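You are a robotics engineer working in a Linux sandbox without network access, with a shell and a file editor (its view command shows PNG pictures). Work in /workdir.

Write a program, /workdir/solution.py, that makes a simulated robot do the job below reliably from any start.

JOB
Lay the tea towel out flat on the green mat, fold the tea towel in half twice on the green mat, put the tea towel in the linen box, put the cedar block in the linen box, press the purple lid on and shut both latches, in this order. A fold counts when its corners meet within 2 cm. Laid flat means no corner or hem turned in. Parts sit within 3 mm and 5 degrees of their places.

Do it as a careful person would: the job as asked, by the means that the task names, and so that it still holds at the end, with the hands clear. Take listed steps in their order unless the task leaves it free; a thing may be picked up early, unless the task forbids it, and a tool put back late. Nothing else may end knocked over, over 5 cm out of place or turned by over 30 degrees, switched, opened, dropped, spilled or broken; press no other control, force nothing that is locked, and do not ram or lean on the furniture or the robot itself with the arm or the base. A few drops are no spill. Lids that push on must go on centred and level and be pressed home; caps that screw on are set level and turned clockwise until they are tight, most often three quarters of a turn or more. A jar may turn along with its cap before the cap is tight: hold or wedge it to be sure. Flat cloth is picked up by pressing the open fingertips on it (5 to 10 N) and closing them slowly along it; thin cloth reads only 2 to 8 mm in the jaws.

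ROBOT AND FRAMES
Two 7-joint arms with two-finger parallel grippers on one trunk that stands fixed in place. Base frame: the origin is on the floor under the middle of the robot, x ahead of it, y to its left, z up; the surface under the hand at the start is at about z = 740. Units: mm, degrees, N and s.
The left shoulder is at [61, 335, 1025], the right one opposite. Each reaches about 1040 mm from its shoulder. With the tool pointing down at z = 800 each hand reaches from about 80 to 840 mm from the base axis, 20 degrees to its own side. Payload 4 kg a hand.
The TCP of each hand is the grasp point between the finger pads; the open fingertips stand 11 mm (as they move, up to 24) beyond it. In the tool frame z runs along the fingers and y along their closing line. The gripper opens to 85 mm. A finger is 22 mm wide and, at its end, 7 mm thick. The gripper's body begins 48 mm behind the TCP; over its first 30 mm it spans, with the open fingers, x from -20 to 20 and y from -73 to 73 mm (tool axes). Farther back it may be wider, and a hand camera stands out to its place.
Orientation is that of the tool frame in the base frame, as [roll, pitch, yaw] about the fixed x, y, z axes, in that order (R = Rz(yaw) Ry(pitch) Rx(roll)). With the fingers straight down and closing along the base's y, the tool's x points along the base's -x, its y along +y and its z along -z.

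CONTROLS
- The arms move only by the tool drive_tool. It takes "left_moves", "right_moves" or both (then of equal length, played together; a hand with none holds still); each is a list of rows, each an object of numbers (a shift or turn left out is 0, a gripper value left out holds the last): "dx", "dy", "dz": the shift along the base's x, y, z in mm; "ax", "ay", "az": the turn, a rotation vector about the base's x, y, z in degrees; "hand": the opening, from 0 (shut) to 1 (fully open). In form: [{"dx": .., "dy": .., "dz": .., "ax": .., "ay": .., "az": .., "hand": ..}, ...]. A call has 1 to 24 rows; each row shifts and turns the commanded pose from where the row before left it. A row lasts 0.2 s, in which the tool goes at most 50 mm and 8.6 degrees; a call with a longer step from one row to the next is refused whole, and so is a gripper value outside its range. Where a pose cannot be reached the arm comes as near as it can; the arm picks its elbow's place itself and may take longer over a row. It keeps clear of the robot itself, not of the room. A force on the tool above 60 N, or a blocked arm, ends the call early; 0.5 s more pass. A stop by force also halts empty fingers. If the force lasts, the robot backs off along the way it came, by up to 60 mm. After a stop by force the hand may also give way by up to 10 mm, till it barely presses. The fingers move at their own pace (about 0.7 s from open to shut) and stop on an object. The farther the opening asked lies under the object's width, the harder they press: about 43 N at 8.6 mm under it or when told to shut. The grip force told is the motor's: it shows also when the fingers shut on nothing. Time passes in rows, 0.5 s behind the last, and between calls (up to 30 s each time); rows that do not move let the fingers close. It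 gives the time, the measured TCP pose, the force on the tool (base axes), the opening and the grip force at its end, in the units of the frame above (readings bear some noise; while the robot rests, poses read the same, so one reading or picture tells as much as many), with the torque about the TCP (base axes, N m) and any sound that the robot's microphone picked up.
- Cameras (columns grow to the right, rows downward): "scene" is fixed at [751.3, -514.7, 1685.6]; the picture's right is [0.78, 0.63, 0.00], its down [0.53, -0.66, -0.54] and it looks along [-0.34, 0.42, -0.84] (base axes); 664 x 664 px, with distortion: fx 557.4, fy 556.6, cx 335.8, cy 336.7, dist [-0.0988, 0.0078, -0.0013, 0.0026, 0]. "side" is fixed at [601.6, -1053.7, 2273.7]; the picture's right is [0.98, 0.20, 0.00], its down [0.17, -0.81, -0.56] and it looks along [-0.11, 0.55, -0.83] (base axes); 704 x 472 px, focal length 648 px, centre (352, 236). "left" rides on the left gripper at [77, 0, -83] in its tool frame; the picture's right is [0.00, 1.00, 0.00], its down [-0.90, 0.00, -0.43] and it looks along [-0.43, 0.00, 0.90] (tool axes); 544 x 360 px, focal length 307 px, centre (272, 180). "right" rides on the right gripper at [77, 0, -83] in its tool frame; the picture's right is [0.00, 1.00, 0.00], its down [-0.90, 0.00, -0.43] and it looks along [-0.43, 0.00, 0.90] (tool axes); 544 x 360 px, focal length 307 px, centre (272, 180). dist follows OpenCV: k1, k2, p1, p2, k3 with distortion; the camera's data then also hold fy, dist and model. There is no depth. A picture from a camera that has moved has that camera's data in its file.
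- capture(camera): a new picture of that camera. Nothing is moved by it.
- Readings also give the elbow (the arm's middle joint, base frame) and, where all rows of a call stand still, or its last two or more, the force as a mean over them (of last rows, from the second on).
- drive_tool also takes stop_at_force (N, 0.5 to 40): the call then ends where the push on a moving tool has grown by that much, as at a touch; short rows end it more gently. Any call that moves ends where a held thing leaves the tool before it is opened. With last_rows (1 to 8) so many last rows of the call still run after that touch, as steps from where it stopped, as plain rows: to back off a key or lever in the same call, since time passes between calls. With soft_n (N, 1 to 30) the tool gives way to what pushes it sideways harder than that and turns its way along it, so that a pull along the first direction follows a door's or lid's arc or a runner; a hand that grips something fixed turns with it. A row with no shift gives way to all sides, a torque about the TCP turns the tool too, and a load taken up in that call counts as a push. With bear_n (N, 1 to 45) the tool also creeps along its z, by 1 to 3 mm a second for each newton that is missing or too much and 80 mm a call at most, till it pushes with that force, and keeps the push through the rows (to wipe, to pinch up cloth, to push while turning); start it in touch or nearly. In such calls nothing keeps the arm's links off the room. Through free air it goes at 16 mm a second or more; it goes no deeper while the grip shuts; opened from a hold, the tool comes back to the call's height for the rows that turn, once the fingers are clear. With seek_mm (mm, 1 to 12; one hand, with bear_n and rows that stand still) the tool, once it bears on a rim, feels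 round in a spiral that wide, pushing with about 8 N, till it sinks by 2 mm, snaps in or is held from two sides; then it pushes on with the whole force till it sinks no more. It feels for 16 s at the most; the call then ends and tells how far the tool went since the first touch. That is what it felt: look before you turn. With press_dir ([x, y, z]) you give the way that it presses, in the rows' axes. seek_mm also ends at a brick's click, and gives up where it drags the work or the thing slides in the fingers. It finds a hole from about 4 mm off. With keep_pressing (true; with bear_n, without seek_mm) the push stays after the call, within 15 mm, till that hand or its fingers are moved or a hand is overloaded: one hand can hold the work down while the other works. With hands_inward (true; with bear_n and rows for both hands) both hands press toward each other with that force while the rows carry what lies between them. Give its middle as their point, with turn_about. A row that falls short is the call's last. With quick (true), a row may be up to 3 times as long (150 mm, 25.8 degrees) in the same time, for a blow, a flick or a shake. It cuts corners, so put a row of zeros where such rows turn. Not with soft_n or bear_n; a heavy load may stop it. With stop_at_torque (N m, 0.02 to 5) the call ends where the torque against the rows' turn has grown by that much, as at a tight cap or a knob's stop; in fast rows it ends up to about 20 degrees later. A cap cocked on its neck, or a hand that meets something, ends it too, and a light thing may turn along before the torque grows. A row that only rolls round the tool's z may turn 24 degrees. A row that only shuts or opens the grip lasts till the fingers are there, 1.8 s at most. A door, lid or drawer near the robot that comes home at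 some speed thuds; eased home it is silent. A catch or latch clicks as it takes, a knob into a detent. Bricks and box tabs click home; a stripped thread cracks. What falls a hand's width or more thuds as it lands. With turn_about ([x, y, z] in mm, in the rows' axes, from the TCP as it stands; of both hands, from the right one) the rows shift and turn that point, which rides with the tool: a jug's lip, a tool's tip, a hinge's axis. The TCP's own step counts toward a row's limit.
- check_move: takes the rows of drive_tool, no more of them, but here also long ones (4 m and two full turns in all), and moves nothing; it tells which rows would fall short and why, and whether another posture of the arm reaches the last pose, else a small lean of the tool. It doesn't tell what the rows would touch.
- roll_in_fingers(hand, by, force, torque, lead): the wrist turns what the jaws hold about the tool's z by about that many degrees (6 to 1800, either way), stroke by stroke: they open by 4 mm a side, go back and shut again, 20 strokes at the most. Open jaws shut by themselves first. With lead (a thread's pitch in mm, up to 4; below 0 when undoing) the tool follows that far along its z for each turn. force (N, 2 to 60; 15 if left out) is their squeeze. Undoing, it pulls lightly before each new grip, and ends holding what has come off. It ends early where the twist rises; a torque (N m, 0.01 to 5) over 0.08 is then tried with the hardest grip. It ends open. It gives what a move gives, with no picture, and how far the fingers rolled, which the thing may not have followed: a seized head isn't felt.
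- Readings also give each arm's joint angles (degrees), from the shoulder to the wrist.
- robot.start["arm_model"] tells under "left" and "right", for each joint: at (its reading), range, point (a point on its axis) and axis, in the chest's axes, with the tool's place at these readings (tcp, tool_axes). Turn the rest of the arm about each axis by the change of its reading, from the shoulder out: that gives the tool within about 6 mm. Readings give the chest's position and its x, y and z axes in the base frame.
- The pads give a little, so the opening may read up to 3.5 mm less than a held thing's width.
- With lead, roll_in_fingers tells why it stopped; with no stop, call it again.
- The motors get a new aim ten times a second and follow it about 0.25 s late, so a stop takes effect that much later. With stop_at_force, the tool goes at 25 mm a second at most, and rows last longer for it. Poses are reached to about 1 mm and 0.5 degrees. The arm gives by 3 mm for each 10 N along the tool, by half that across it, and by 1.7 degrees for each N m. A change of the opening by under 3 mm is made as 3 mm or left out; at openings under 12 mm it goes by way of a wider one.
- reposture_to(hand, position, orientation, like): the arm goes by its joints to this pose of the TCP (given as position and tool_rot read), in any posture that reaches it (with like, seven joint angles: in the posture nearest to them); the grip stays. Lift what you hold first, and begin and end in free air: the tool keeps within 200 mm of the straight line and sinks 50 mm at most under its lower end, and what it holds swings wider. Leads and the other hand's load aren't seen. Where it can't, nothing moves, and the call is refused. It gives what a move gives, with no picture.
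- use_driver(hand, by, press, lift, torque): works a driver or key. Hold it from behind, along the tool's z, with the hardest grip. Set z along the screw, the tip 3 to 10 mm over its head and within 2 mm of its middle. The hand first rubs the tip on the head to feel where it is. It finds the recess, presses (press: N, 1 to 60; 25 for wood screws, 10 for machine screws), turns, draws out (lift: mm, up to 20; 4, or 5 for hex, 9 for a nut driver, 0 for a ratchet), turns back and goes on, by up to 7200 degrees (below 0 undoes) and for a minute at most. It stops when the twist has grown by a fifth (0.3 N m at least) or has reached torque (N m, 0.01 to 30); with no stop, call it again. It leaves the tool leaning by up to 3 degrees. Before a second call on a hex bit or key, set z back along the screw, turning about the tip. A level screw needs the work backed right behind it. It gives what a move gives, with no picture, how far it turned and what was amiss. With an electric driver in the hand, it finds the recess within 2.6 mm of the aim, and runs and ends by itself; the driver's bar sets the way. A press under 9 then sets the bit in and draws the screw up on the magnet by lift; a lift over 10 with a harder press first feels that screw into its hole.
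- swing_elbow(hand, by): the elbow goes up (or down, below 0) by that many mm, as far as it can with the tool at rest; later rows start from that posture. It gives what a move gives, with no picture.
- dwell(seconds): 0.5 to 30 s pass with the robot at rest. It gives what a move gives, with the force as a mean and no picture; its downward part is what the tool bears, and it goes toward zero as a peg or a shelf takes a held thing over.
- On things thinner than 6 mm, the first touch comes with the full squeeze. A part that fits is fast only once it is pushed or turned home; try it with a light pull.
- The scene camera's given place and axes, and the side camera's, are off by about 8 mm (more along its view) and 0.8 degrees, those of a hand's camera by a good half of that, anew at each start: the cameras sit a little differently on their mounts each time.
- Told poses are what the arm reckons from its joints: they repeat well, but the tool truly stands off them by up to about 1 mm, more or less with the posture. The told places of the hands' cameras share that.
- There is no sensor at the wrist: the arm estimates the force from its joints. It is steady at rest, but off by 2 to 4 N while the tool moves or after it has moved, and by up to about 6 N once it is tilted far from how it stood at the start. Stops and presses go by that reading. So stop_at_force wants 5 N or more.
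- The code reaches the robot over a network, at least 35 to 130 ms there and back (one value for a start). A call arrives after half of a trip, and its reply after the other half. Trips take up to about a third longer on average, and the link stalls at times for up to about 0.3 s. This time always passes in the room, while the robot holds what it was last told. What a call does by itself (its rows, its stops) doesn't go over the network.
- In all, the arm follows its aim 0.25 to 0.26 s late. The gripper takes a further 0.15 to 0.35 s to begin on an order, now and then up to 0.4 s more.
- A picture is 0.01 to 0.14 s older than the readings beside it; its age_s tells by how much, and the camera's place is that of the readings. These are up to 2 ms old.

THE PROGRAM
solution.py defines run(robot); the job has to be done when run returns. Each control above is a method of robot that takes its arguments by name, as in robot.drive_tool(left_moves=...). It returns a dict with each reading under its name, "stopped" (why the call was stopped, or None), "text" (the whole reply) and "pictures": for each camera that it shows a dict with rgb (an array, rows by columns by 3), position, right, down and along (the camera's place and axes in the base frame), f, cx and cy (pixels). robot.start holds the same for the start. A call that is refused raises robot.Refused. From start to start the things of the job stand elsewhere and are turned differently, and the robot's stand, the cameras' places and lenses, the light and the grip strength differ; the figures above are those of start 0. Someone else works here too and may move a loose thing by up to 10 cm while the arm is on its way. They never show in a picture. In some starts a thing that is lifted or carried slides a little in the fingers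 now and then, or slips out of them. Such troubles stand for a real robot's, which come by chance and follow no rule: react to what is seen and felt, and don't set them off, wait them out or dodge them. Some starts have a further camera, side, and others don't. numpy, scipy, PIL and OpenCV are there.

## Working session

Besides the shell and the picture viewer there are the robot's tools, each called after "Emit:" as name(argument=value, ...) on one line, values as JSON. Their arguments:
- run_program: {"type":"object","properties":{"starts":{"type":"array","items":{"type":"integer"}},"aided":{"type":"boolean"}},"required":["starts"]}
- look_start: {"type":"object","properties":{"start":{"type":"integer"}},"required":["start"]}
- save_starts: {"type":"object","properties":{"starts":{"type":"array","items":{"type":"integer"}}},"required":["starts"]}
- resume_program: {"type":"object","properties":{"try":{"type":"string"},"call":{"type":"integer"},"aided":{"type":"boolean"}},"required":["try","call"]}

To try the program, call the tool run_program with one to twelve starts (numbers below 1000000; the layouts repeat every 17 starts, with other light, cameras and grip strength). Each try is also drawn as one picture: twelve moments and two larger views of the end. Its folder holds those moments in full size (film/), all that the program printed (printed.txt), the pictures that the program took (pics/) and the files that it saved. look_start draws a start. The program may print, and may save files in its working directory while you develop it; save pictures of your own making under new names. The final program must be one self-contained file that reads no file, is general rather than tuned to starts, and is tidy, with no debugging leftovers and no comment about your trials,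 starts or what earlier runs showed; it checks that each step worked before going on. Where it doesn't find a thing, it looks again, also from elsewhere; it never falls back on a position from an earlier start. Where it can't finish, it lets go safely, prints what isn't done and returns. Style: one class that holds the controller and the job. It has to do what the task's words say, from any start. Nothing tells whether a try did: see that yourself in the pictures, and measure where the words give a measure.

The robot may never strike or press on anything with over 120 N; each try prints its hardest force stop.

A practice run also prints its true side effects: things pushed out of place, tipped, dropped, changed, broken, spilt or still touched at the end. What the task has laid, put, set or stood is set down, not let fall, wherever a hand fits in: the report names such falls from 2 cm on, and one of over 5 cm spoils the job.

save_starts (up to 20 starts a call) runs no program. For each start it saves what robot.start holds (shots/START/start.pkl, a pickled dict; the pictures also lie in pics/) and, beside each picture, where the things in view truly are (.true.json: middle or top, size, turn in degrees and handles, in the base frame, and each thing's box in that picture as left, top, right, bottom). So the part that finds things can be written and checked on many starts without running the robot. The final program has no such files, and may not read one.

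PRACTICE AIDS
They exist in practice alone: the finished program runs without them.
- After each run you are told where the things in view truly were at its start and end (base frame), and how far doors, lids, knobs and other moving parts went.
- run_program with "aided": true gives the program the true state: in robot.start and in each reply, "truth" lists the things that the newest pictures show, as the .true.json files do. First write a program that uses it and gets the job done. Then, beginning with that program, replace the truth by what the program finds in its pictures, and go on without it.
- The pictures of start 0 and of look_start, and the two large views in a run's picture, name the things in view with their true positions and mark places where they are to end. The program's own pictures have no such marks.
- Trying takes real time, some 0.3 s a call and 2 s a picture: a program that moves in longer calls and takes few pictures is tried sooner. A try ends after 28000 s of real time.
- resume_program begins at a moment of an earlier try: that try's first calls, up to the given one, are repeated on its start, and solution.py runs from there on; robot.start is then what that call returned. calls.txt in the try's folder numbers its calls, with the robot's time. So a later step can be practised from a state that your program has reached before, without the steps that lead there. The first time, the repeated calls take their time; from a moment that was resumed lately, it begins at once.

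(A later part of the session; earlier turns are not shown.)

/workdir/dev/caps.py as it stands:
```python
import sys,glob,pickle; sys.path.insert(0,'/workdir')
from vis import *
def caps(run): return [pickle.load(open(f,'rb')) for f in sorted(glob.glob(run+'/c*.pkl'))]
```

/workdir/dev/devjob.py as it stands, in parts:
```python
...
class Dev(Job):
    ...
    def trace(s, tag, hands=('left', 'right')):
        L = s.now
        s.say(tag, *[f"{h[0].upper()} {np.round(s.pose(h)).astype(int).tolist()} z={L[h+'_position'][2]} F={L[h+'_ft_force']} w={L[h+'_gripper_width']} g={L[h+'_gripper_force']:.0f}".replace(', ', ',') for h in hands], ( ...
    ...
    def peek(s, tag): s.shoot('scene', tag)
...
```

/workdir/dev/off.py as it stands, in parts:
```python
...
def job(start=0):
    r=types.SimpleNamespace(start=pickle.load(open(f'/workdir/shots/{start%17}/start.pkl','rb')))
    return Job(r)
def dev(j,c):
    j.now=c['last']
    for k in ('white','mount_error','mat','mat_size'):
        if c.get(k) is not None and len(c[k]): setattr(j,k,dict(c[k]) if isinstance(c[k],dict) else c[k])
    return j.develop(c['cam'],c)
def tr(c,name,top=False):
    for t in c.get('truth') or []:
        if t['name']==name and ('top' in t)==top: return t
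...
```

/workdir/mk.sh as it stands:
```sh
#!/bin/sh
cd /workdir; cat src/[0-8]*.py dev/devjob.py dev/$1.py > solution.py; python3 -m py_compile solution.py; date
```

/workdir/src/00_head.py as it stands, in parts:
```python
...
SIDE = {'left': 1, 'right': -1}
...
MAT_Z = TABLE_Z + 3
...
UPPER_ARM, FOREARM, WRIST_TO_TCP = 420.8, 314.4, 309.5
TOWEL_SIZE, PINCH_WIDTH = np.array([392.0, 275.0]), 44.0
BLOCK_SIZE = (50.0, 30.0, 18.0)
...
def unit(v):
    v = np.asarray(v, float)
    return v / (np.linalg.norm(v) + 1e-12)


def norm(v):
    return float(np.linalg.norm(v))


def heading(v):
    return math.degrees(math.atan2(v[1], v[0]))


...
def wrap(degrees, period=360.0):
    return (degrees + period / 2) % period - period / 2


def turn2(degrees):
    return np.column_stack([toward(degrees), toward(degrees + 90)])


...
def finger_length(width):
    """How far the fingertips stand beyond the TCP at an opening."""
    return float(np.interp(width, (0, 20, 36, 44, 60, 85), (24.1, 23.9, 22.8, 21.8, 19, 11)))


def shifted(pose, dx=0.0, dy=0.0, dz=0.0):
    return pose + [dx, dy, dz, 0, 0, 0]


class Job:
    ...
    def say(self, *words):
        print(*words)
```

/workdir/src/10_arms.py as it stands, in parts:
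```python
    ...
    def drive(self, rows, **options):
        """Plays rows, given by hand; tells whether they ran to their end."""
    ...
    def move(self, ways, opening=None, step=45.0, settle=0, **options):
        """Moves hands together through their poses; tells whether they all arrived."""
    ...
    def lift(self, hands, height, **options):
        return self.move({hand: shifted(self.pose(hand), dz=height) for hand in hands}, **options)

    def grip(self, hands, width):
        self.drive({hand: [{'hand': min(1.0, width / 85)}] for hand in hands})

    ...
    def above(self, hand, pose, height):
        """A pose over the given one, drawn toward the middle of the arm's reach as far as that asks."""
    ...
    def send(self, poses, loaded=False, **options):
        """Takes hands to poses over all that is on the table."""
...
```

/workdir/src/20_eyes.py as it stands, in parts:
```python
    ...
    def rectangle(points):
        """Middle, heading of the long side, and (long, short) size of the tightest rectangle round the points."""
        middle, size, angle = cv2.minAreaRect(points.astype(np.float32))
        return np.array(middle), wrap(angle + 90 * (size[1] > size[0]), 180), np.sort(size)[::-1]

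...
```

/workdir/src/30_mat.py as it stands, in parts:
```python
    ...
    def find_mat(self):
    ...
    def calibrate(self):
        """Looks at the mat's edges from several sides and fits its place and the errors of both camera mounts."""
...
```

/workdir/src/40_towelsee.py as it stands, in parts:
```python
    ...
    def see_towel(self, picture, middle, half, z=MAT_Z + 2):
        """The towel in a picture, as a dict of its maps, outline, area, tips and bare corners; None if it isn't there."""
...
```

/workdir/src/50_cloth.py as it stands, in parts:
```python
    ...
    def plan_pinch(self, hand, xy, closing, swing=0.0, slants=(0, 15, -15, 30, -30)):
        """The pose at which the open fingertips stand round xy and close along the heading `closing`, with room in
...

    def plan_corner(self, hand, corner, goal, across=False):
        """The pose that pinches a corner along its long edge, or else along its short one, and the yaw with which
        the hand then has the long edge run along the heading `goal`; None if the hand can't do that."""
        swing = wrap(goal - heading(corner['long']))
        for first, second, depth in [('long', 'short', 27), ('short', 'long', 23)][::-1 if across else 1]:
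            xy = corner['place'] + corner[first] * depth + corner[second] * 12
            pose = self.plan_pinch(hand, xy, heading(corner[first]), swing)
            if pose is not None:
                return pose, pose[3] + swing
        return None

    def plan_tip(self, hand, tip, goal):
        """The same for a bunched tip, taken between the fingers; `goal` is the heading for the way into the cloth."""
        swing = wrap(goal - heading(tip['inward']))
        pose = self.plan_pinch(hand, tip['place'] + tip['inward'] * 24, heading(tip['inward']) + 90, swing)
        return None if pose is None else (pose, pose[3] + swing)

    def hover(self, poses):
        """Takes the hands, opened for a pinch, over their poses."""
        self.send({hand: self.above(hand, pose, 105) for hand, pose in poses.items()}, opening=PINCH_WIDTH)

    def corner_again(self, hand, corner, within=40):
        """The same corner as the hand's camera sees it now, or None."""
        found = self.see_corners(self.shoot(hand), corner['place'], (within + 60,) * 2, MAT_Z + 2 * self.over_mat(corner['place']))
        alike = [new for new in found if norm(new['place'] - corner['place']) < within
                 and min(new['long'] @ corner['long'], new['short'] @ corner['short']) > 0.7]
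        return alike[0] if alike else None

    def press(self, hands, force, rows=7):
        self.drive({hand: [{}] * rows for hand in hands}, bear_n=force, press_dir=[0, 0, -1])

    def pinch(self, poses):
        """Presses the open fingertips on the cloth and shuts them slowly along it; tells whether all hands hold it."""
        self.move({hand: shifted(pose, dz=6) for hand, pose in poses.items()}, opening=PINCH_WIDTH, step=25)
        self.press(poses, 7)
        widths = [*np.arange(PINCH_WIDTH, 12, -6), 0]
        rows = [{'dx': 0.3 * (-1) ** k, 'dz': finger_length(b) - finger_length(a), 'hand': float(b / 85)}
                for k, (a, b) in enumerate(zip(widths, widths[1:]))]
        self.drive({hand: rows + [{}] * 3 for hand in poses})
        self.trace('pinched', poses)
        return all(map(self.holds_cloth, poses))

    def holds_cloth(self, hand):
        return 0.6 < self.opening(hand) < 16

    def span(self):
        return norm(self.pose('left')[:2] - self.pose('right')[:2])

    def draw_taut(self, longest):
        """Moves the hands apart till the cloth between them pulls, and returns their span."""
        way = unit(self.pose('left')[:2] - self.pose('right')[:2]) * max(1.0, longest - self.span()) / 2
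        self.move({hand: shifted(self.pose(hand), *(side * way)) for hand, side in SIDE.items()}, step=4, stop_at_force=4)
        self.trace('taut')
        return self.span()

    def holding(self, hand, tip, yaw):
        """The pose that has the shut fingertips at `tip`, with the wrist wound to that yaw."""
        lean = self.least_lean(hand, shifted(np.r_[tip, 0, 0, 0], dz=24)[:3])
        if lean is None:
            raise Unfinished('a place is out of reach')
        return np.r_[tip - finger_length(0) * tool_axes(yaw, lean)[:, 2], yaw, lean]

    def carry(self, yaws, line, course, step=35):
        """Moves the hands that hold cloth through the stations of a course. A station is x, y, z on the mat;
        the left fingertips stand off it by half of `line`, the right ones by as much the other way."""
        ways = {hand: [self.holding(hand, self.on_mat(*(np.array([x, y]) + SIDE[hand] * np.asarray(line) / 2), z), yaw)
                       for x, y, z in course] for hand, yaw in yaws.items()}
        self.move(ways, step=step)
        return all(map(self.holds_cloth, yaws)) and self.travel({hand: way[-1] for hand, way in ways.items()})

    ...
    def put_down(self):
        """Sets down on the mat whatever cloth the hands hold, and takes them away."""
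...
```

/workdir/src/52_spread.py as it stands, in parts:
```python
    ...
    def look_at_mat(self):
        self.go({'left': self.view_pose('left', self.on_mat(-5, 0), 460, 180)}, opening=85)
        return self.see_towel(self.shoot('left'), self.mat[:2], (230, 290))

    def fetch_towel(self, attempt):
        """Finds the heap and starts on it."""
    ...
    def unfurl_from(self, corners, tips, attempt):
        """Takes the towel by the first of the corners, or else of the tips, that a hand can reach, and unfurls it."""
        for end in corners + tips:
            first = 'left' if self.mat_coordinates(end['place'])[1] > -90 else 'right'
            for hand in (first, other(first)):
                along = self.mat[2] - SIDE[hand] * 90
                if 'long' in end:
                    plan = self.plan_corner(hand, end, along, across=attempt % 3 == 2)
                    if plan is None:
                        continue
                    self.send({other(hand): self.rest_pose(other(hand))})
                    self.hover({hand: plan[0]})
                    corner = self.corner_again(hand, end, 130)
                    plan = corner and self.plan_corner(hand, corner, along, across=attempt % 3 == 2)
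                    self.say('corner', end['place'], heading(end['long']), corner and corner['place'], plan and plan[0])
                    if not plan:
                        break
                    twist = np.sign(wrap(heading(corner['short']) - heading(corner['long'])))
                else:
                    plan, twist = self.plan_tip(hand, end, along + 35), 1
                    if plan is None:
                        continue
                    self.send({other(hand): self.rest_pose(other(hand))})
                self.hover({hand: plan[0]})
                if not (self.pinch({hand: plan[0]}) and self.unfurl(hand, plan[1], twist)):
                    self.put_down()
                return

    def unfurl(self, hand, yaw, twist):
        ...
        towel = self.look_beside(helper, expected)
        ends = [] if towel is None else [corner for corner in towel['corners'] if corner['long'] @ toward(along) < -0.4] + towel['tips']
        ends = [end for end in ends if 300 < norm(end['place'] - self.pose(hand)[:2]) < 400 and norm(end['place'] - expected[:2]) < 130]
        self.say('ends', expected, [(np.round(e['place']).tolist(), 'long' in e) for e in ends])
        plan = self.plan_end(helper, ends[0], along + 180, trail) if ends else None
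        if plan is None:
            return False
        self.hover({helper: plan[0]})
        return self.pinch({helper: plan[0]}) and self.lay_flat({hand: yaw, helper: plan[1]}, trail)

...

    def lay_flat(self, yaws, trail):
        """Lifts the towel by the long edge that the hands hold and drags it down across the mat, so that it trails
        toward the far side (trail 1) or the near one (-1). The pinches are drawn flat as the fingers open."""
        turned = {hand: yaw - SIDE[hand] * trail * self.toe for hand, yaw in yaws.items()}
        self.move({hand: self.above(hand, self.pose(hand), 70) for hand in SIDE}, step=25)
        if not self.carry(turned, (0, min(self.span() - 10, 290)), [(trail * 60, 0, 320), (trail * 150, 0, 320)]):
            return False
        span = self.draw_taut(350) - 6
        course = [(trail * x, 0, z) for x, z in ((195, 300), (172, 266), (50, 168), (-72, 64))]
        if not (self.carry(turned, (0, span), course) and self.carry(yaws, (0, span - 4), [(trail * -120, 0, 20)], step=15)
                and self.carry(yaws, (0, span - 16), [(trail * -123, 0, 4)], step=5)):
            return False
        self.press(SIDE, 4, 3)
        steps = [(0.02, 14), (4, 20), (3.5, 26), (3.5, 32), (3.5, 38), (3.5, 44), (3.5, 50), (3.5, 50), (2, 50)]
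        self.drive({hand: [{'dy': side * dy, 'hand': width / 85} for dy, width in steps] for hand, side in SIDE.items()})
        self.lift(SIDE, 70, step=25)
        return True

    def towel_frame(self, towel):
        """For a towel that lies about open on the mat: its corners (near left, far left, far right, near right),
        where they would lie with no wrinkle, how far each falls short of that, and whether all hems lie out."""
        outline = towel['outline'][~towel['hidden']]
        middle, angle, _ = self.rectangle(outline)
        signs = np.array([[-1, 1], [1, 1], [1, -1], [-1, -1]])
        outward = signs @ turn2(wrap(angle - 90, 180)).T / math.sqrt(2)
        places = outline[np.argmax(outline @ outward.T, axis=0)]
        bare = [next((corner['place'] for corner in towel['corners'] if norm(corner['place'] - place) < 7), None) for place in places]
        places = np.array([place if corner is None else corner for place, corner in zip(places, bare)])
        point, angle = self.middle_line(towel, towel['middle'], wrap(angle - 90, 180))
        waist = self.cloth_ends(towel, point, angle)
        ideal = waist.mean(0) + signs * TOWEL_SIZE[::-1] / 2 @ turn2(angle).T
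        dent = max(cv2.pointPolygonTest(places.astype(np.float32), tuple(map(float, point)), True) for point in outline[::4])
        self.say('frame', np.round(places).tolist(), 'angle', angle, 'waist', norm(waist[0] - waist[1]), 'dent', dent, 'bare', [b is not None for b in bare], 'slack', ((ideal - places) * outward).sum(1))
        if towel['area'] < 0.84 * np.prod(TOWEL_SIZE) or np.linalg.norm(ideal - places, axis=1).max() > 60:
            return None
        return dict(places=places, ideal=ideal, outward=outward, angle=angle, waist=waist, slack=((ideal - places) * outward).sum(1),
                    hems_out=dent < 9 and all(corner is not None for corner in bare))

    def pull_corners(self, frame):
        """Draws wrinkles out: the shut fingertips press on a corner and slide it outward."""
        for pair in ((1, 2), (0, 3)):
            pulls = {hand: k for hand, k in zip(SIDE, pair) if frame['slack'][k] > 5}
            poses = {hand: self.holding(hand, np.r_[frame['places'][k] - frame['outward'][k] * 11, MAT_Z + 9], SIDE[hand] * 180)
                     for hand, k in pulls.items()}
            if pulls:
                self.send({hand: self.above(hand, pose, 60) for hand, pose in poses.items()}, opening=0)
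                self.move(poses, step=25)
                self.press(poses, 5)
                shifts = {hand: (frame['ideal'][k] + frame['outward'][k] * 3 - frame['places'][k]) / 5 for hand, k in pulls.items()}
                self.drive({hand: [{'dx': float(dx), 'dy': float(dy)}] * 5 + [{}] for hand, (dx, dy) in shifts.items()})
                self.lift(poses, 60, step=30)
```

View /workdir/v/a.png

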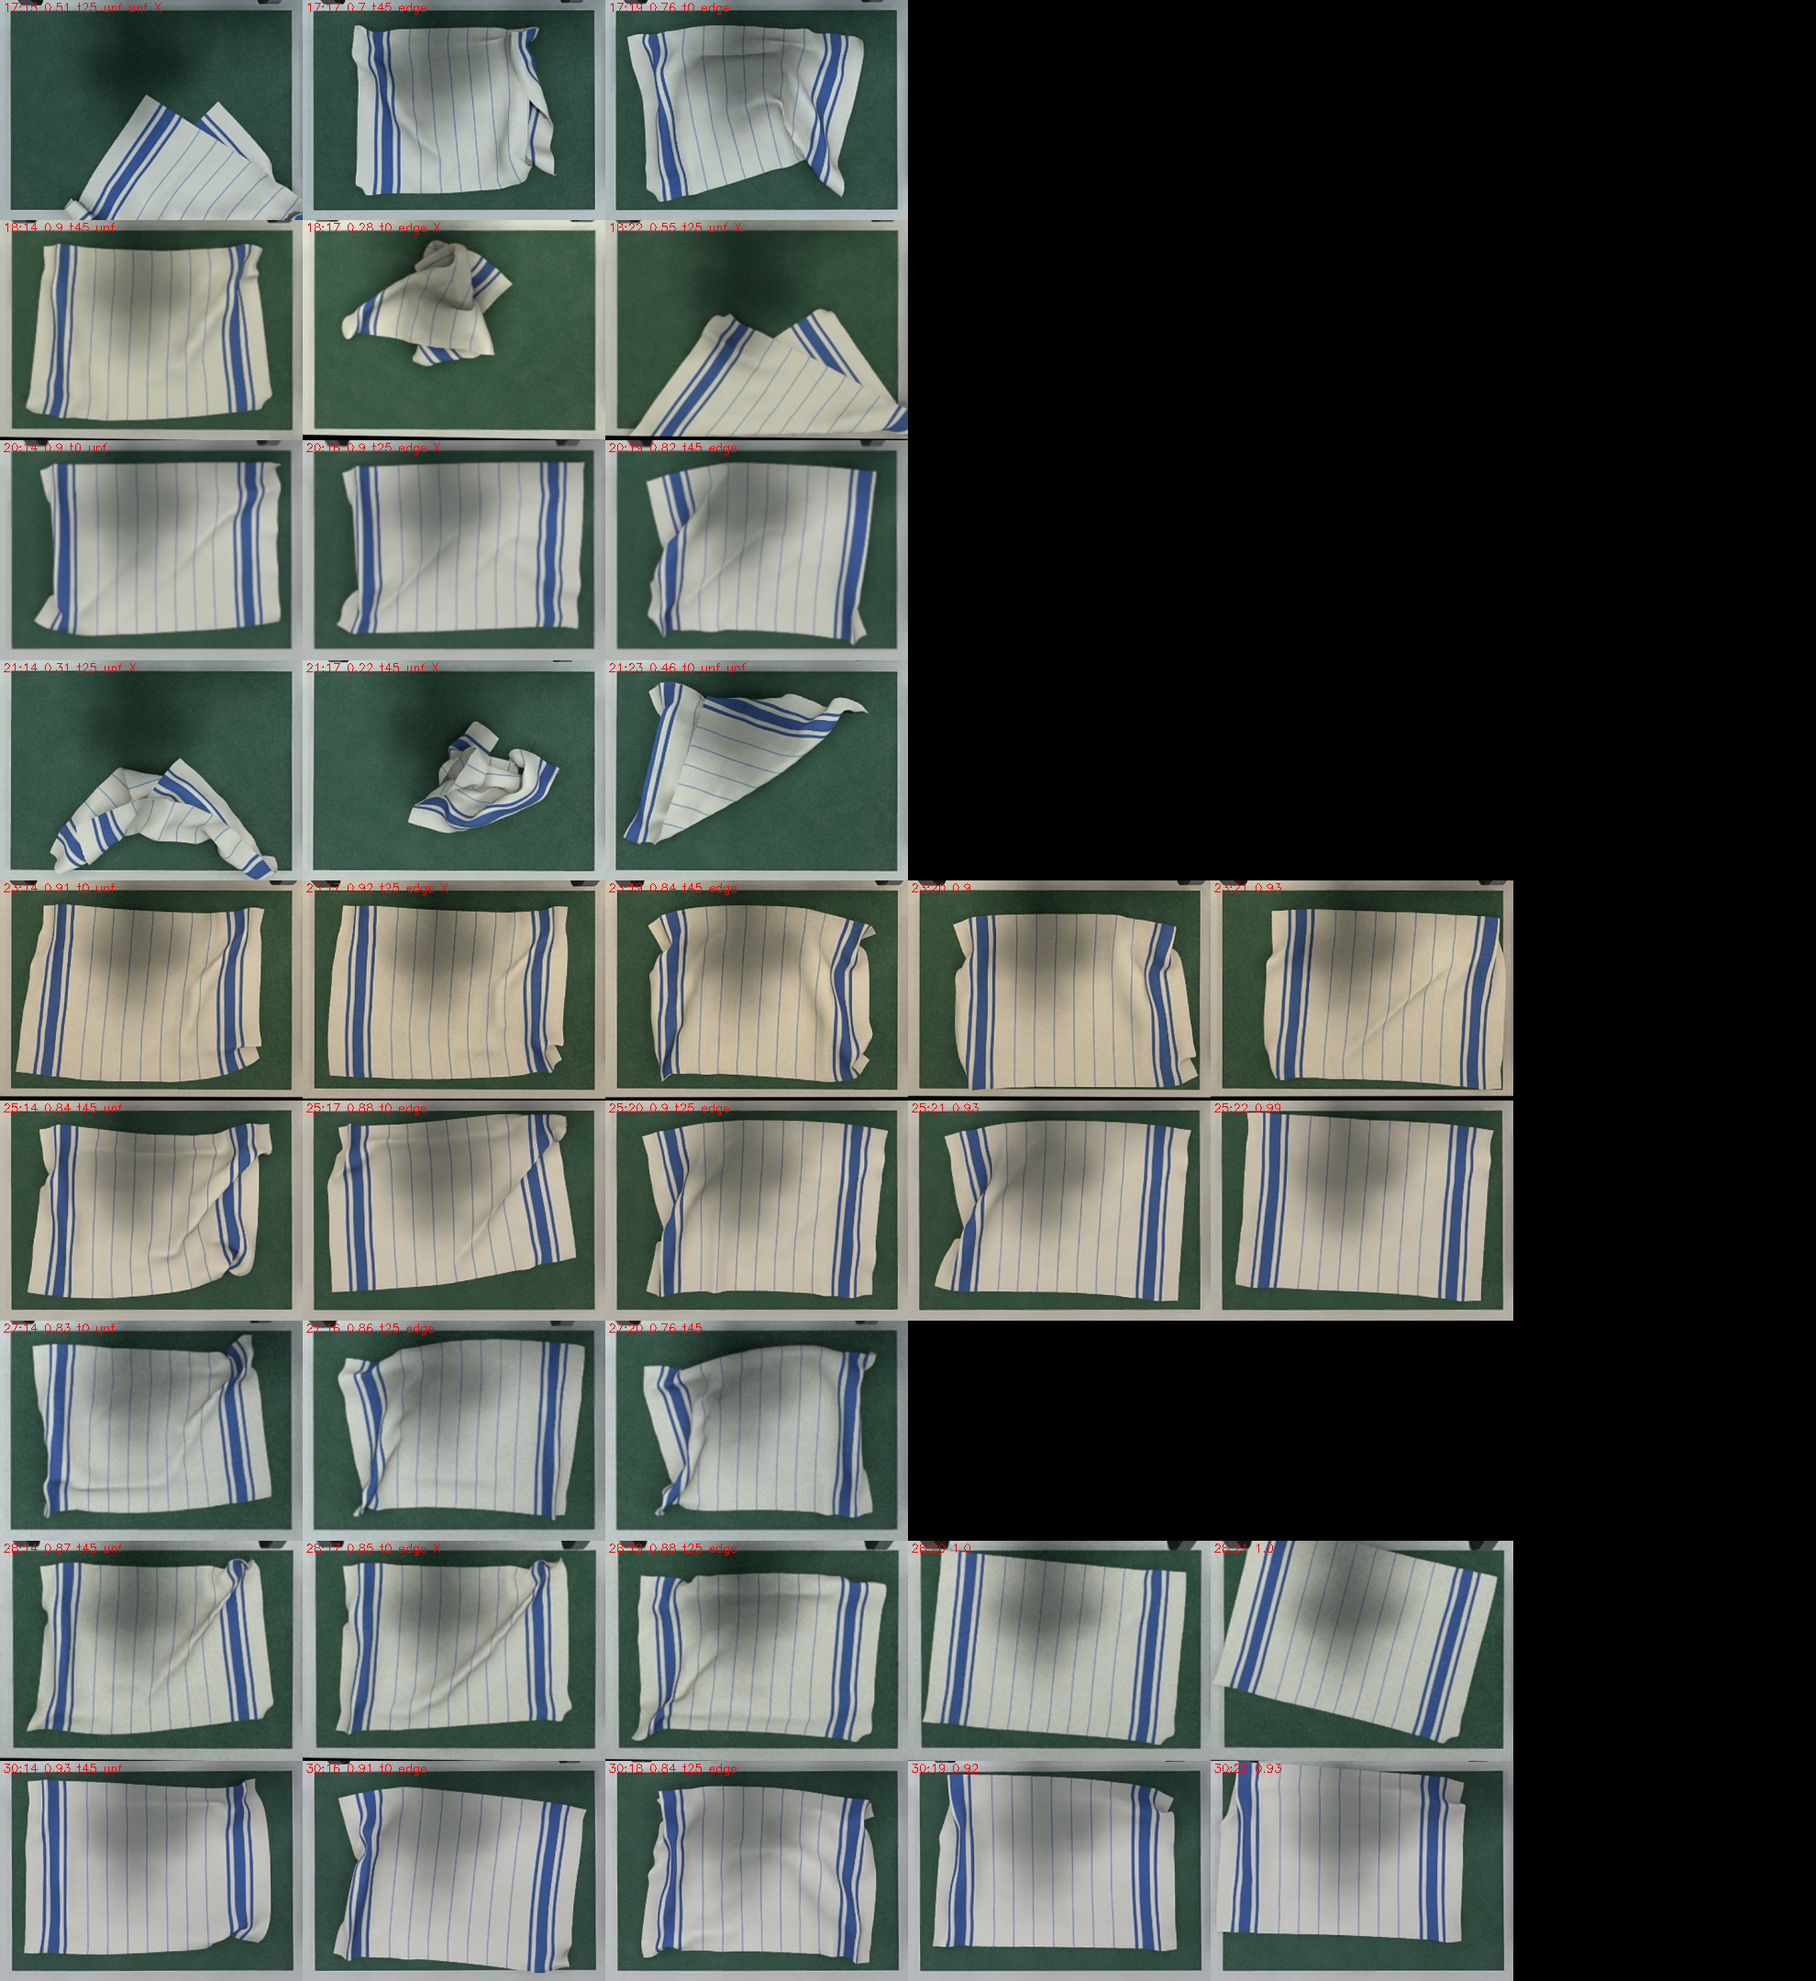

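```bash
cd /workdir && grep -h "ends" runs/03[78]*/log.txt | cut -c1-150; grep -h -B1 -A1 "put down" runs/038*/log.txt | cut -c1-210 | head -40; cat dev/off.py
```

```text
[109s 358r] ends [294.9, -73.7, 743.0] [([345.0, -62.0], True), ([355.0, -66.0], False)]
[97s 317r] ends [346.0, -21.6, 743.0] [([392.0, -10.0], True), ([407.0, -27.0], True), ([395.0, -9.0], False)]
[100s 314r] ends [294.6, -98.9, 743.0] [([330.0, -89.0], True), ([333.0, -89.0], False)]
[106s 340r] ends [295.4, -86.7, 743.0] []
[107s 330r] ends [394.3, -27.0, 743.0] [([440.0, -8.0], True), ([473.0, -41.0], True), ([443.0, -9.0], False)]
[107s 336r] ends [295.4, -74.2, 743.0] [([372.0, -78.0], True), ([391.0, -95.0], True), ([375.0, -77.0], False)]
[115s 282r] ends [339.8, -66.1, 743.0] []
[96s 232r] ends [391.1, -24.5, 743.0] [([399.0, -26.0], True), ([401.0, -25.0], False)]
[264s 707r] ends [391.1, -12.3, 743.0] [([417.0, -31.0], False)]
[94s 287r] ends [339.6, -62.9, 743.0] [([353.0, -65.0], True), ([355.0, -65.0], False)]
[106s 317r] ends [339.9, -83.4, 743.0] []
[262s 787r] ends [339.9, -86.0, 743.0] [([441.0, -112.0], True)]
[110s 301r] ends [340.5, -71.0, 743.0] [([372.0, -87.0], True), ([376.0, -86.0], False)]
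[109s 274r] ends [389.9, -77.7, 743.0] [([482.0, -90.0], True), ([485.0, -90.0], False)]
[92s 295r] ends [340.2, -94.9, 743.0] [([411.0, -128.0], True), ([416.0, -125.0], False)]
[257s 804r] ends [439.8, 62.7, 743.0] [([445.0, 61.0], True), ([442.0, 62.0], False)]
[115s 305r] ends [439.2, -16.8, 743.0] [([446.0, -10.0], True), ([449.0, -9.0], False)]
[106s 303r] ends [340.4, -81.6, 743.0] [([320.0, -51.0], True), ([324.0, -49.0], False)]
[115s 282r] ends [339.8, -66.1, 743.0] []
[115s 282r] put down ['left']
[127s 300r] cap 15 left look_at_mat [[376,86,746],[531,-147,744],[365,-28,747],[546,161,775]] 0.5 787.0
--
[172s 425r] NOTE stopped in row 8 (left hand): the held thing left the tool; the commanded pose is now the measured one
[172s 425r] put down ['right']
[188s 464r] cap 17 left look_at_mat [[366,122,744],[449,66,755],[450,-143,747],[464,-7,746]] 0.3 811.0
--
[274s 733r] pinched R [436,-16,770,-147,0,0] z=769.5 F=[1.3,0.6,7.6] w=0.0 g=25 
[274s 733r] put down ['left']
[283s 748r] cap 22 left look_at_mat [[567,283,744],[427,-21,744],[608,-177,746],[410,139,757]] 0.6 775.0
--
[162s 492r] pinched L [488,166,768,230,0,0] z=768.5 F=[0.1,-0.5,7.8] w=0.0 g=25 R [505,-172,769,-206,0,0] z=768.9 F=[1.2,5.3,4.7] w=6.1 g=3 
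[162s 492r] put down ['right']
[169s 519r] cap 16 left look_at_mat [[251,186,750],[266,-197,744],[509,-207,744],[516,177,744]] 0.9 772.0
--
[106s 317r] ends [339.9, -83.4, 743.0] []
[106s 317r] put down ['left']
[115s 332r] cap 14 left look_at_mat [[525,224,748],[473,-84,765],[521,-131,744],[369,76,747]] 0.3 781.0
--
[162s 489r] pinched R [470,200,848,-62,0,0] z=848.0 F=[-1.4,2.7,-0.3] w=0.0 g=20 
[162s 489r] put down ['left']
[179s 548r] cap 17 left look_at_mat [[472,-43,744],[477,75,744],[338,101,745],[393,195,745]] 0.2 811.0
--
[186s 539r] pinched L [503,124,769,206,0,0] z=769.1 F=[0.4,-0.9,6.7] w=5.3 g=3 R [512,-205,769,-186,0,0] z=769.4 F=[1.1,-0.5,2.1] w=0.0 g=23 
[186s 539r] put down ['left']
[193s 556r] cap 17 left look_at_mat [[257,160,744],[255,-197,745],[527,-219,744],[500,152,744]] 0.9 763.0
--
[170s 463r] pinched L [578,197,769,204,0,0] z=768.8 F=[-0.4,0.4,6.8] w=0.0 g=35 R [608,-133,769,-194,0,0] z=768.7 F=[0.3,3.9,6.7] w=2.3 g=44 
[170s 463r] put down ['right']
[178s 488r] cap 17 left look_at_mat [[345,193,761],[356,-149,744],[619,-161,746],[587,200,744]] 0.8 764.0
import sys,glob,pickle,types; sys.path.insert(0,'/workdir'); sys.path.insert(0,'/workdir/dev')
from vis import *
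from caps import caps
src=''.join(open(f).read() for f in sorted(glob.glob('/workdir/src/*.py')))
ns={}; exec(compile(src,'sol','exec'),ns); globals().update({k:v for k,v in ns.items() if not k.startswith('__')})
def job(start=0):
    r=types.SimpleNamespace(start=pickle.load(open(f'/workdir/shots/{start%17}/start.pkl','rb')))
    return Job(r)
def dev(j,c):
    j.now=c['last']
    for k in ('white','mount_error','mat','mat_size'):
        if c.get(k) is not None and len(c[k]): setattr(j,k,dict(c[k]) if isinstance(c[k],dict) else c[k])
    return j.develop(c['cam'],c)
def tr(c,name,top=False):
    for t in c.get('truth') or []:
        if t['name']==name and ('top' in t)==top: return t
def draw(j,p,t,z,truth=None,xy=None,label=''):
    xy=t['xy'] if t else xy
    uv=j.project(p,np.dstack([xy,np.full(xy.shape[:2],z)])).reshape(xy.shape).astype(np.float32)
    im=cv2.remap(p['rgb'],uv,None,cv2.INTER_LINEAR)
    o=xy[0,0]
    P=lambda q:(int(round(q[1]-o[1])),int(round(q[0]-o[0])))
    if t:
        for q,h in zip(t['outline'],t['hidden']): im[P(q)[::-1]]=(255,0,255) if h else (255,140,0)
        for k in t['tips']:
            if k['score']>.15:
                cv2.line(im,P(k['place']),P(k['place']+k['inward']*20),(255,0,0),1)
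                cv2.putText(im,f"{k['score']:.1f}",P(k['place']-k['inward']*14+[4,-10]),0,.4,(255,255,0),1)
        for k in t.get('corners',[]):
            cv2.line(im,P(k['place']),P(k['place']+k['long']*45),(255,0,255),1); cv2.line(im,P(k['place']),P(k['place']+k['short']*22),(0,255,0),1)
            cv2.putText(im,f"{k['score']:.2f}",P(k['place']+(k['long']+k['short'])*14+[4,-10]),0,.4,(255,60,60),1)
    if truth:
        for i,q in enumerate(truth['own_corners']):
            cv2.circle(im,P(q),3,(0,255,255),1); cv2.putText(im,str(i),P(np.add(q[:2],[-3,3])),0,.4,(0,200,255),1)
    cv2.putText(im,label,(3,14),0,.5,(255,255,0),1)
    return im
```

```bash
cd /workdir && cp -r src src_038 && python3 - <<'EOF'
import re
p='src/00_head.py'; s=open(p).read()
s=s.replace("np.array([392.0, 275.0]), 44.0","np.array([392.0, 275.0]), 38.0"); open(p,'w').write(s)
p='src/50_cloth.py'; s=open(p).read()
a=s.index("    def plan_corner"); b=s.index("    def plan_tip")
s=s[:a]+'''    def plan_corner(self, hand, corner, goal, depth=25):
        """The pose that pinches a corner across its long edge, or else across its short one, and the yaw with which
        the hand then has the long edge run along the heading `goal`; None if the hand can't do that."""
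        swing = wrap(goal - heading(corner['long']))
        for first, second in ('short', 'long'), ('long', 'short'):
            xy = corner['place'] + corner[first] * depth + corner[second] * 12
            pose = self.plan_pinch(hand, xy, heading(corner[first]), swing)
            if pose is not None:
                return pose, pose[3] + swing
        return None

'''+s[b:]
a=s.index("    def pinch"); b=s.index("    def holds_cloth")
s=s[:a]+'''    def pinch(self, poses):
        """Presses the open fingertips on the cloth and shuts them slowly along it; tells whether all hands hold it."""
        self.move({hand: shifted(pose, dz=6) for hand, pose in poses.items()}, opening=PINCH_WIDTH, step=25)
        self.press(poses, 7)
        widths = [*np.arange(PINCH_WIDTH, 12, -6), 0]
        rows = [{'dx': 0.3 * (-1) ** k, 'dz': finger_length(b) - finger_length(a), 'hand': float(b / 85)}
                for k, (a, b) in enumerate(zip(widths, widths[1:]))]
        self.drive({hand: rows + [{}] * 3 for hand in poses})
        self.trace('pinched', poses)
        return all(map(self.holds_cloth, poses))

    def pinch_firmly(self, poses, inward):
        """Pinches; a hand that comes up empty tries again, farther along its way into the cloth."""
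        for depth in (0, 7, 14):
            if self.pinch({hand: shifted(pose, *inward[hand] * depth) for hand, pose in poses.items()}):
                return True
            poses = {hand: pose for hand, pose in poses.items() if not self.holds_cloth(hand)}
            self.lift(poses, 25)
            self.grip(poses, PINCH_WIDTH)
        return False

'''+s[b:]
open(p,'w').write(s)
p='src/52_spread.py'; s=open(p).read()
s=s.replace(", across=attempt % 3 == 2","")
s=s.replace("""        return self.pinch({helper: plan[0]}) and self.lay_flat({hand: yaw, helper: plan[1]}, trail)""",
"""        corner = 'long' in ends[0] and self.corner_again(helper, ends[0])
        plan = corner and self.plan_corner(helper, corner, along + 180) or plan
        inward = {helper: unit(plan[0][:2] - ends[0]['place'])}
        return self.pinch_firmly({helper: plan[0]}, inward) and self.lay_flat({hand: yaw, helper: plan[1]}, trail)""")
a=s.index("    def lay_flat"); b=s.index("    def towel_frame")
s=s[:a]+'''    def lay_again(self, frame, trail):
        """Takes a towel that lies about open by its far long edge (trail -1) or its near one (1), and lays it anew."""
        ends = dict(zip(SIDE, (frame['corners'][k] for k in ((0, 3) if trail > 0 else (1, 2)))))
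        plans = {hand: self.plan_corner(hand, end, self.mat[2] - SIDE[hand] * 90) for hand, end in ends.items()}
        if not all(plans.values()):
            return False
        self.say('edge', [(np.round(e['place']).tolist(), e['score']) for e in ends.values()], trail)
        self.hover({hand: plan[0] for hand, plan in plans.items()})
        for hand, end in ends.items():
            corner = self.corner_again(hand, end, 12)
            plans[hand] = corner and self.plan_corner(hand, corner, self.mat[2] - SIDE[hand] * 90) or plans[hand]
        if not (self.pinch_firmly({hand: plan[0] for hand, plan in plans.items()}, {hand: end['short'] for hand, end in ends.items()})
                and self.lay_flat({hand: plan[1] for hand, plan in plans.items()}, trail)):
            self.put_down()
        return True

    def lay_flat(self, yaws, trail):
        """Lifts the towel by the long edge that the hands hold and drags it down across the mat, so that it trails
        toward the far side (trail 1) or the near one (-1)."""
        self.move({hand: self.above(hand, self.pose(hand), 70) for hand in SIDE}, step=25)
        if not self.carry(yaws, (0, min(self.span() - 6, 355)), [(trail * 60, 0, 300), (trail * 150, 0, 300)]):
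            return False
        span = self.draw_taut(385) - 4
        self.peek('hang')
        back = 0 if self.variant == 1 else 15
        course = [(trail * x, 0, z) for x, z in ((185, 275), (160, 240), (40, 140), (-70, 50), (-100 - back, 22))]
        if not (self.carry(yaws, (0, span), course) and self.carry(yaws, (0, span), [(trail * -100, 0, 4)], step=8)):
            return False
        if self.variant != 3:
            self.press(SIDE, 4, 3)
        on = -trail * (4 if self.variant == 1 else 0.02)
        self.drive({hand: [{'dx': on * (width < 51), 'hand': width / 85} for width in (14, 20, 26, 32, 38, 44, 51, 51)] for hand in SIDE})
        self.lift(SIDE, 70, step=25)
        return True

'''+s[b:]
a=s.index("    def towel_frame")
s=s[:a]+'''    def towel_frame(self, towel):
        """For a towel that lies about open on the mat: its corners (near left, far left, far right, near right),
        with a score of 0 for those that don't lie bare, and how far the outline is drawn in between them."""
        outline = towel['outline'][~towel['hidden']]
        _, angle, size = self.rectangle(outline)
        axes = turn2(wrap(angle - 90, 180)).T
        if towel['area'] < 0.7 * np.prod(TOWEL_SIZE) or np.abs(size - TOWEL_SIZE).max() > 70:
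            return None
        corners = []
        for signs in np.array([[-1, 1], [1, 1], [1, -1], [-1, -1]]):
            short, long = -signs[:, None] * axes
            tip = outline[np.argmin(outline @ (long + short))]
            near = outline[np.linalg.norm(outline - tip, axis=1) < 26]
            corner = dict(place=(near @ short).min() * short + (near @ long).min() * long, long=long, short=short, score=0)
            corners.append(next((bare for bare in towel['corners'] if norm(bare['place'] - tip) < 9 and bare['long'] @ long > 0.7), corner))
        places = np.array([corner['place'] for corner in corners])
        dent = max(cv2.pointPolygonTest(places.astype(np.float32), tuple(map(float, point)), True) for point in outline[::4])
        lack = norm(TOWEL_SIZE) - np.linalg.norm(places[:2] - places[2:], axis=1)
        self.say('frame', np.round(places).tolist(), 'dent', dent, 'bare', np.array([c['score'] for c in corners]) * 10, 'lack', lack)
        return dict(corners=corners, places=places, dent=dent, lack=lack)

    def pull_corners(self, frame):
        """Draws wrinkles out: the shut fingertips press on the ends of the shorter diagonal and slide them apart."""
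        k = int(np.argmax(frame['lack']))
        ends = dict(zip(SIDE, frame['places'][[k, k + 2]]))
        way, lack = unit(ends['left'] - ends['right']), frame['lack'][k] + 6
        share = np.clip(lack / 2 + (self.mat[:2] - (ends['left'] + ends['right']) / 2) @ way, 0, lack)
        self.say('PULL', k, lack, share)
        poses = {hand: self.holding(hand, np.r_[end - SIDE[hand] * way * 13, MAT_Z + 9], SIDE[hand] * 180) for hand, end in ends.items()}
        self.send({hand: self.above(hand, pose, 60) for hand, pose in poses.items()}, opening=0)
        self.move(poses, step=25)
        self.press(poses, 5)
        shifts = {'left': way * share / 6, 'right': way * (share - lack) / 6}
        self.drive({hand: [{'dx': float(dx), 'dy': float(dy)}] * 6 + [{}] for hand, (dx, dy) in shifts.items()})
        self.trace('pulled')
        self.lift(poses, 60, step=30)
'''
s=s.replace("""        return self.pinch_firmly({helper: plan[0]}, inward) and self.lay_flat({hand: yaw, helper: plan[1]}, trail)""",
"""        self.trail = trail
        return self.pinch_firmly({helper: plan[0]}, inward) and self.lay_flat({hand: yaw, helper: plan[1]}, trail)""")
open(p,'w').write(s)
EOF
cat > dev/e42.py <<'EOF'
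def run(robot):
    s = Dev(robot)
    try:
        k = int(abs(robot.start['pictures']['scene']['position'][0]) * 10) % 3
        vs = ([1, 2, 3] * 2)[k:k + 3]
        s.find_mat(); s.calibrate(); s.trail = 1
        s.variant = vs[0]; s.say('STEP', 'v%d' % s.variant); s.fetch_towel(0)
        for s.variant in vs[1:]:
            t = s.look_at_mat(); f = t and s.towel_frame(t); s.say('STEP', 'v%d' % s.variant)
            if t is None: s.fetch_towel(1)
            elif not f: s.unfurl_from(t['corners'], t['tips'], 0)
            else:
                if f['lack'].max() > 8:
                    s.pull_corners(f); t = s.look_at_mat(); f = t and s.towel_frame(t) or f; s.say('STEP', 'v%d' % s.variant)
                s.trail = -s.trail
                s.lay_again(f, s.trail)
        for k in range(3):
            t = s.look_at_mat(); f = t and s.towel_frame(t)
            if not f or k == 2 or f['lack'].max() < 5: break
            s.pull_corners(f)
    except Exception:
        import traceback; s.say(traceback.format_exc())
EOF
./mk.sh e42; cat > dev/t_fr.py <<'EOF'
import sys; sys.path.insert(0,'/workdir/dev')
from off import *
for r in sorted(glob.glob(f'runs/{sys.argv[1]}*'),key=lambda r:int(r.split('start')[1])):
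    s=int(r.split('start')[1]); j=job(s)
    for i,c in enumerate(caps(r)):
        if c['tag']!='look_at_mat': continue
        p=dev(j,c); T=tr(c,'tea towel'); out=[]
        j.say=lambda *a: out.extend(np.round(x,1).tolist() if isinstance(x,(np.ndarray,float)) else x for x in a[2:])
        t=j.see_towel(p,j.mat[:2],(230,290)); f=t and j.towel_frame(t)
        if f: print(s,i+1,T and T['lies_open'],round(t['area']/1078),*out)
EOF
python3 dev/t_fr.py 038_start2 | cut -c1-120
```

```text
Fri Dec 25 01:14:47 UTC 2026
20 14 0.9 89 dent 26.4 bare [0.0, 0.0, 3.1, 0.0] lack [28.2, 37.4]
20 16 0.9 89 dent 30.8 bare [0.0, 3.5, 2.5, 0.0] lack [23.0, 43.4]
20 19 0.82 83 dent 21.3 bare [0, 0, 0, 0] lack [50.0, 45.3]
23 14 0.91 91 dent 6.6 bare [0.0, 2.6, 3.6, 0.0] lack [22.4, 63.6]
23 17 0.92 91 dent 10.1 bare [0.0, 0.0, 3.7, 0.0] lack [29.2, 50.3]
23 19 0.84 84 dent 22.3 bare [0, 0, 0, 0] lack [52.5, 50.8]
23 20 0.9 92 dent 17.4 bare [0.0, 3.1, 0.0, 2.3] lack [50.9, 22.4]
23 21 0.93 94 dent 7.5 bare [0.0, 0.0, 0.0, 2.6] lack [34.3, 17.2]
25 14 0.84 84 dent 22.0 bare [0.0, 0.0, 3.7, 2.8] lack [9.7, 63.7]
25 17 0.88 89 dent 13.0 bare [0.0, 3.7, 3.7, 0.0] lack [25.2, 49.0]
25 20 0.9 91 dent 29.7 bare [3.6, 3.3, 0.0, 3.2] lack [12.8, 33.0]
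25 21 0.93 94 dent 40.2 bare [3.5, 3.5, 3.6, 3.2] lack [2.3, 23.9]
25 22 0.99 100 dent 5.2 bare [3.6, 3.6, 3.4, 0.0] lack [0.3, 15.2]
27 14 0.83 83 dent 13.7 bare [0.0, 3.7, 0.0, 0.0] lack [58.2, 43.1]
27 16 0.86 86 dent 18.3 bare [0, 0, 0, 0] lack [29.8, 40.4]
27 20 0.76 77 dent 29.9 bare [0.0, 3.4, 0.0, 3.6] lack [54.4, 45.4]
28 14 0.87 86 dent 15.6 bare [0.0, 0.0, 3.1, 0.0] lack [48.5, 50.0]
28 17 0.85 84 dent 9.1 bare [0, 0, 0, 0] lack [38.3, 56.0]
28 19 0.88 89 dent 20.1 bare [3.6, 0.0, 0.0, 0.0] lack [3.7, 30.7]
28 20 1.0 98 dent 35.4 bare [0.0, 2.1, 0.0, 0.0] lack [-18.8, 30.6]
```

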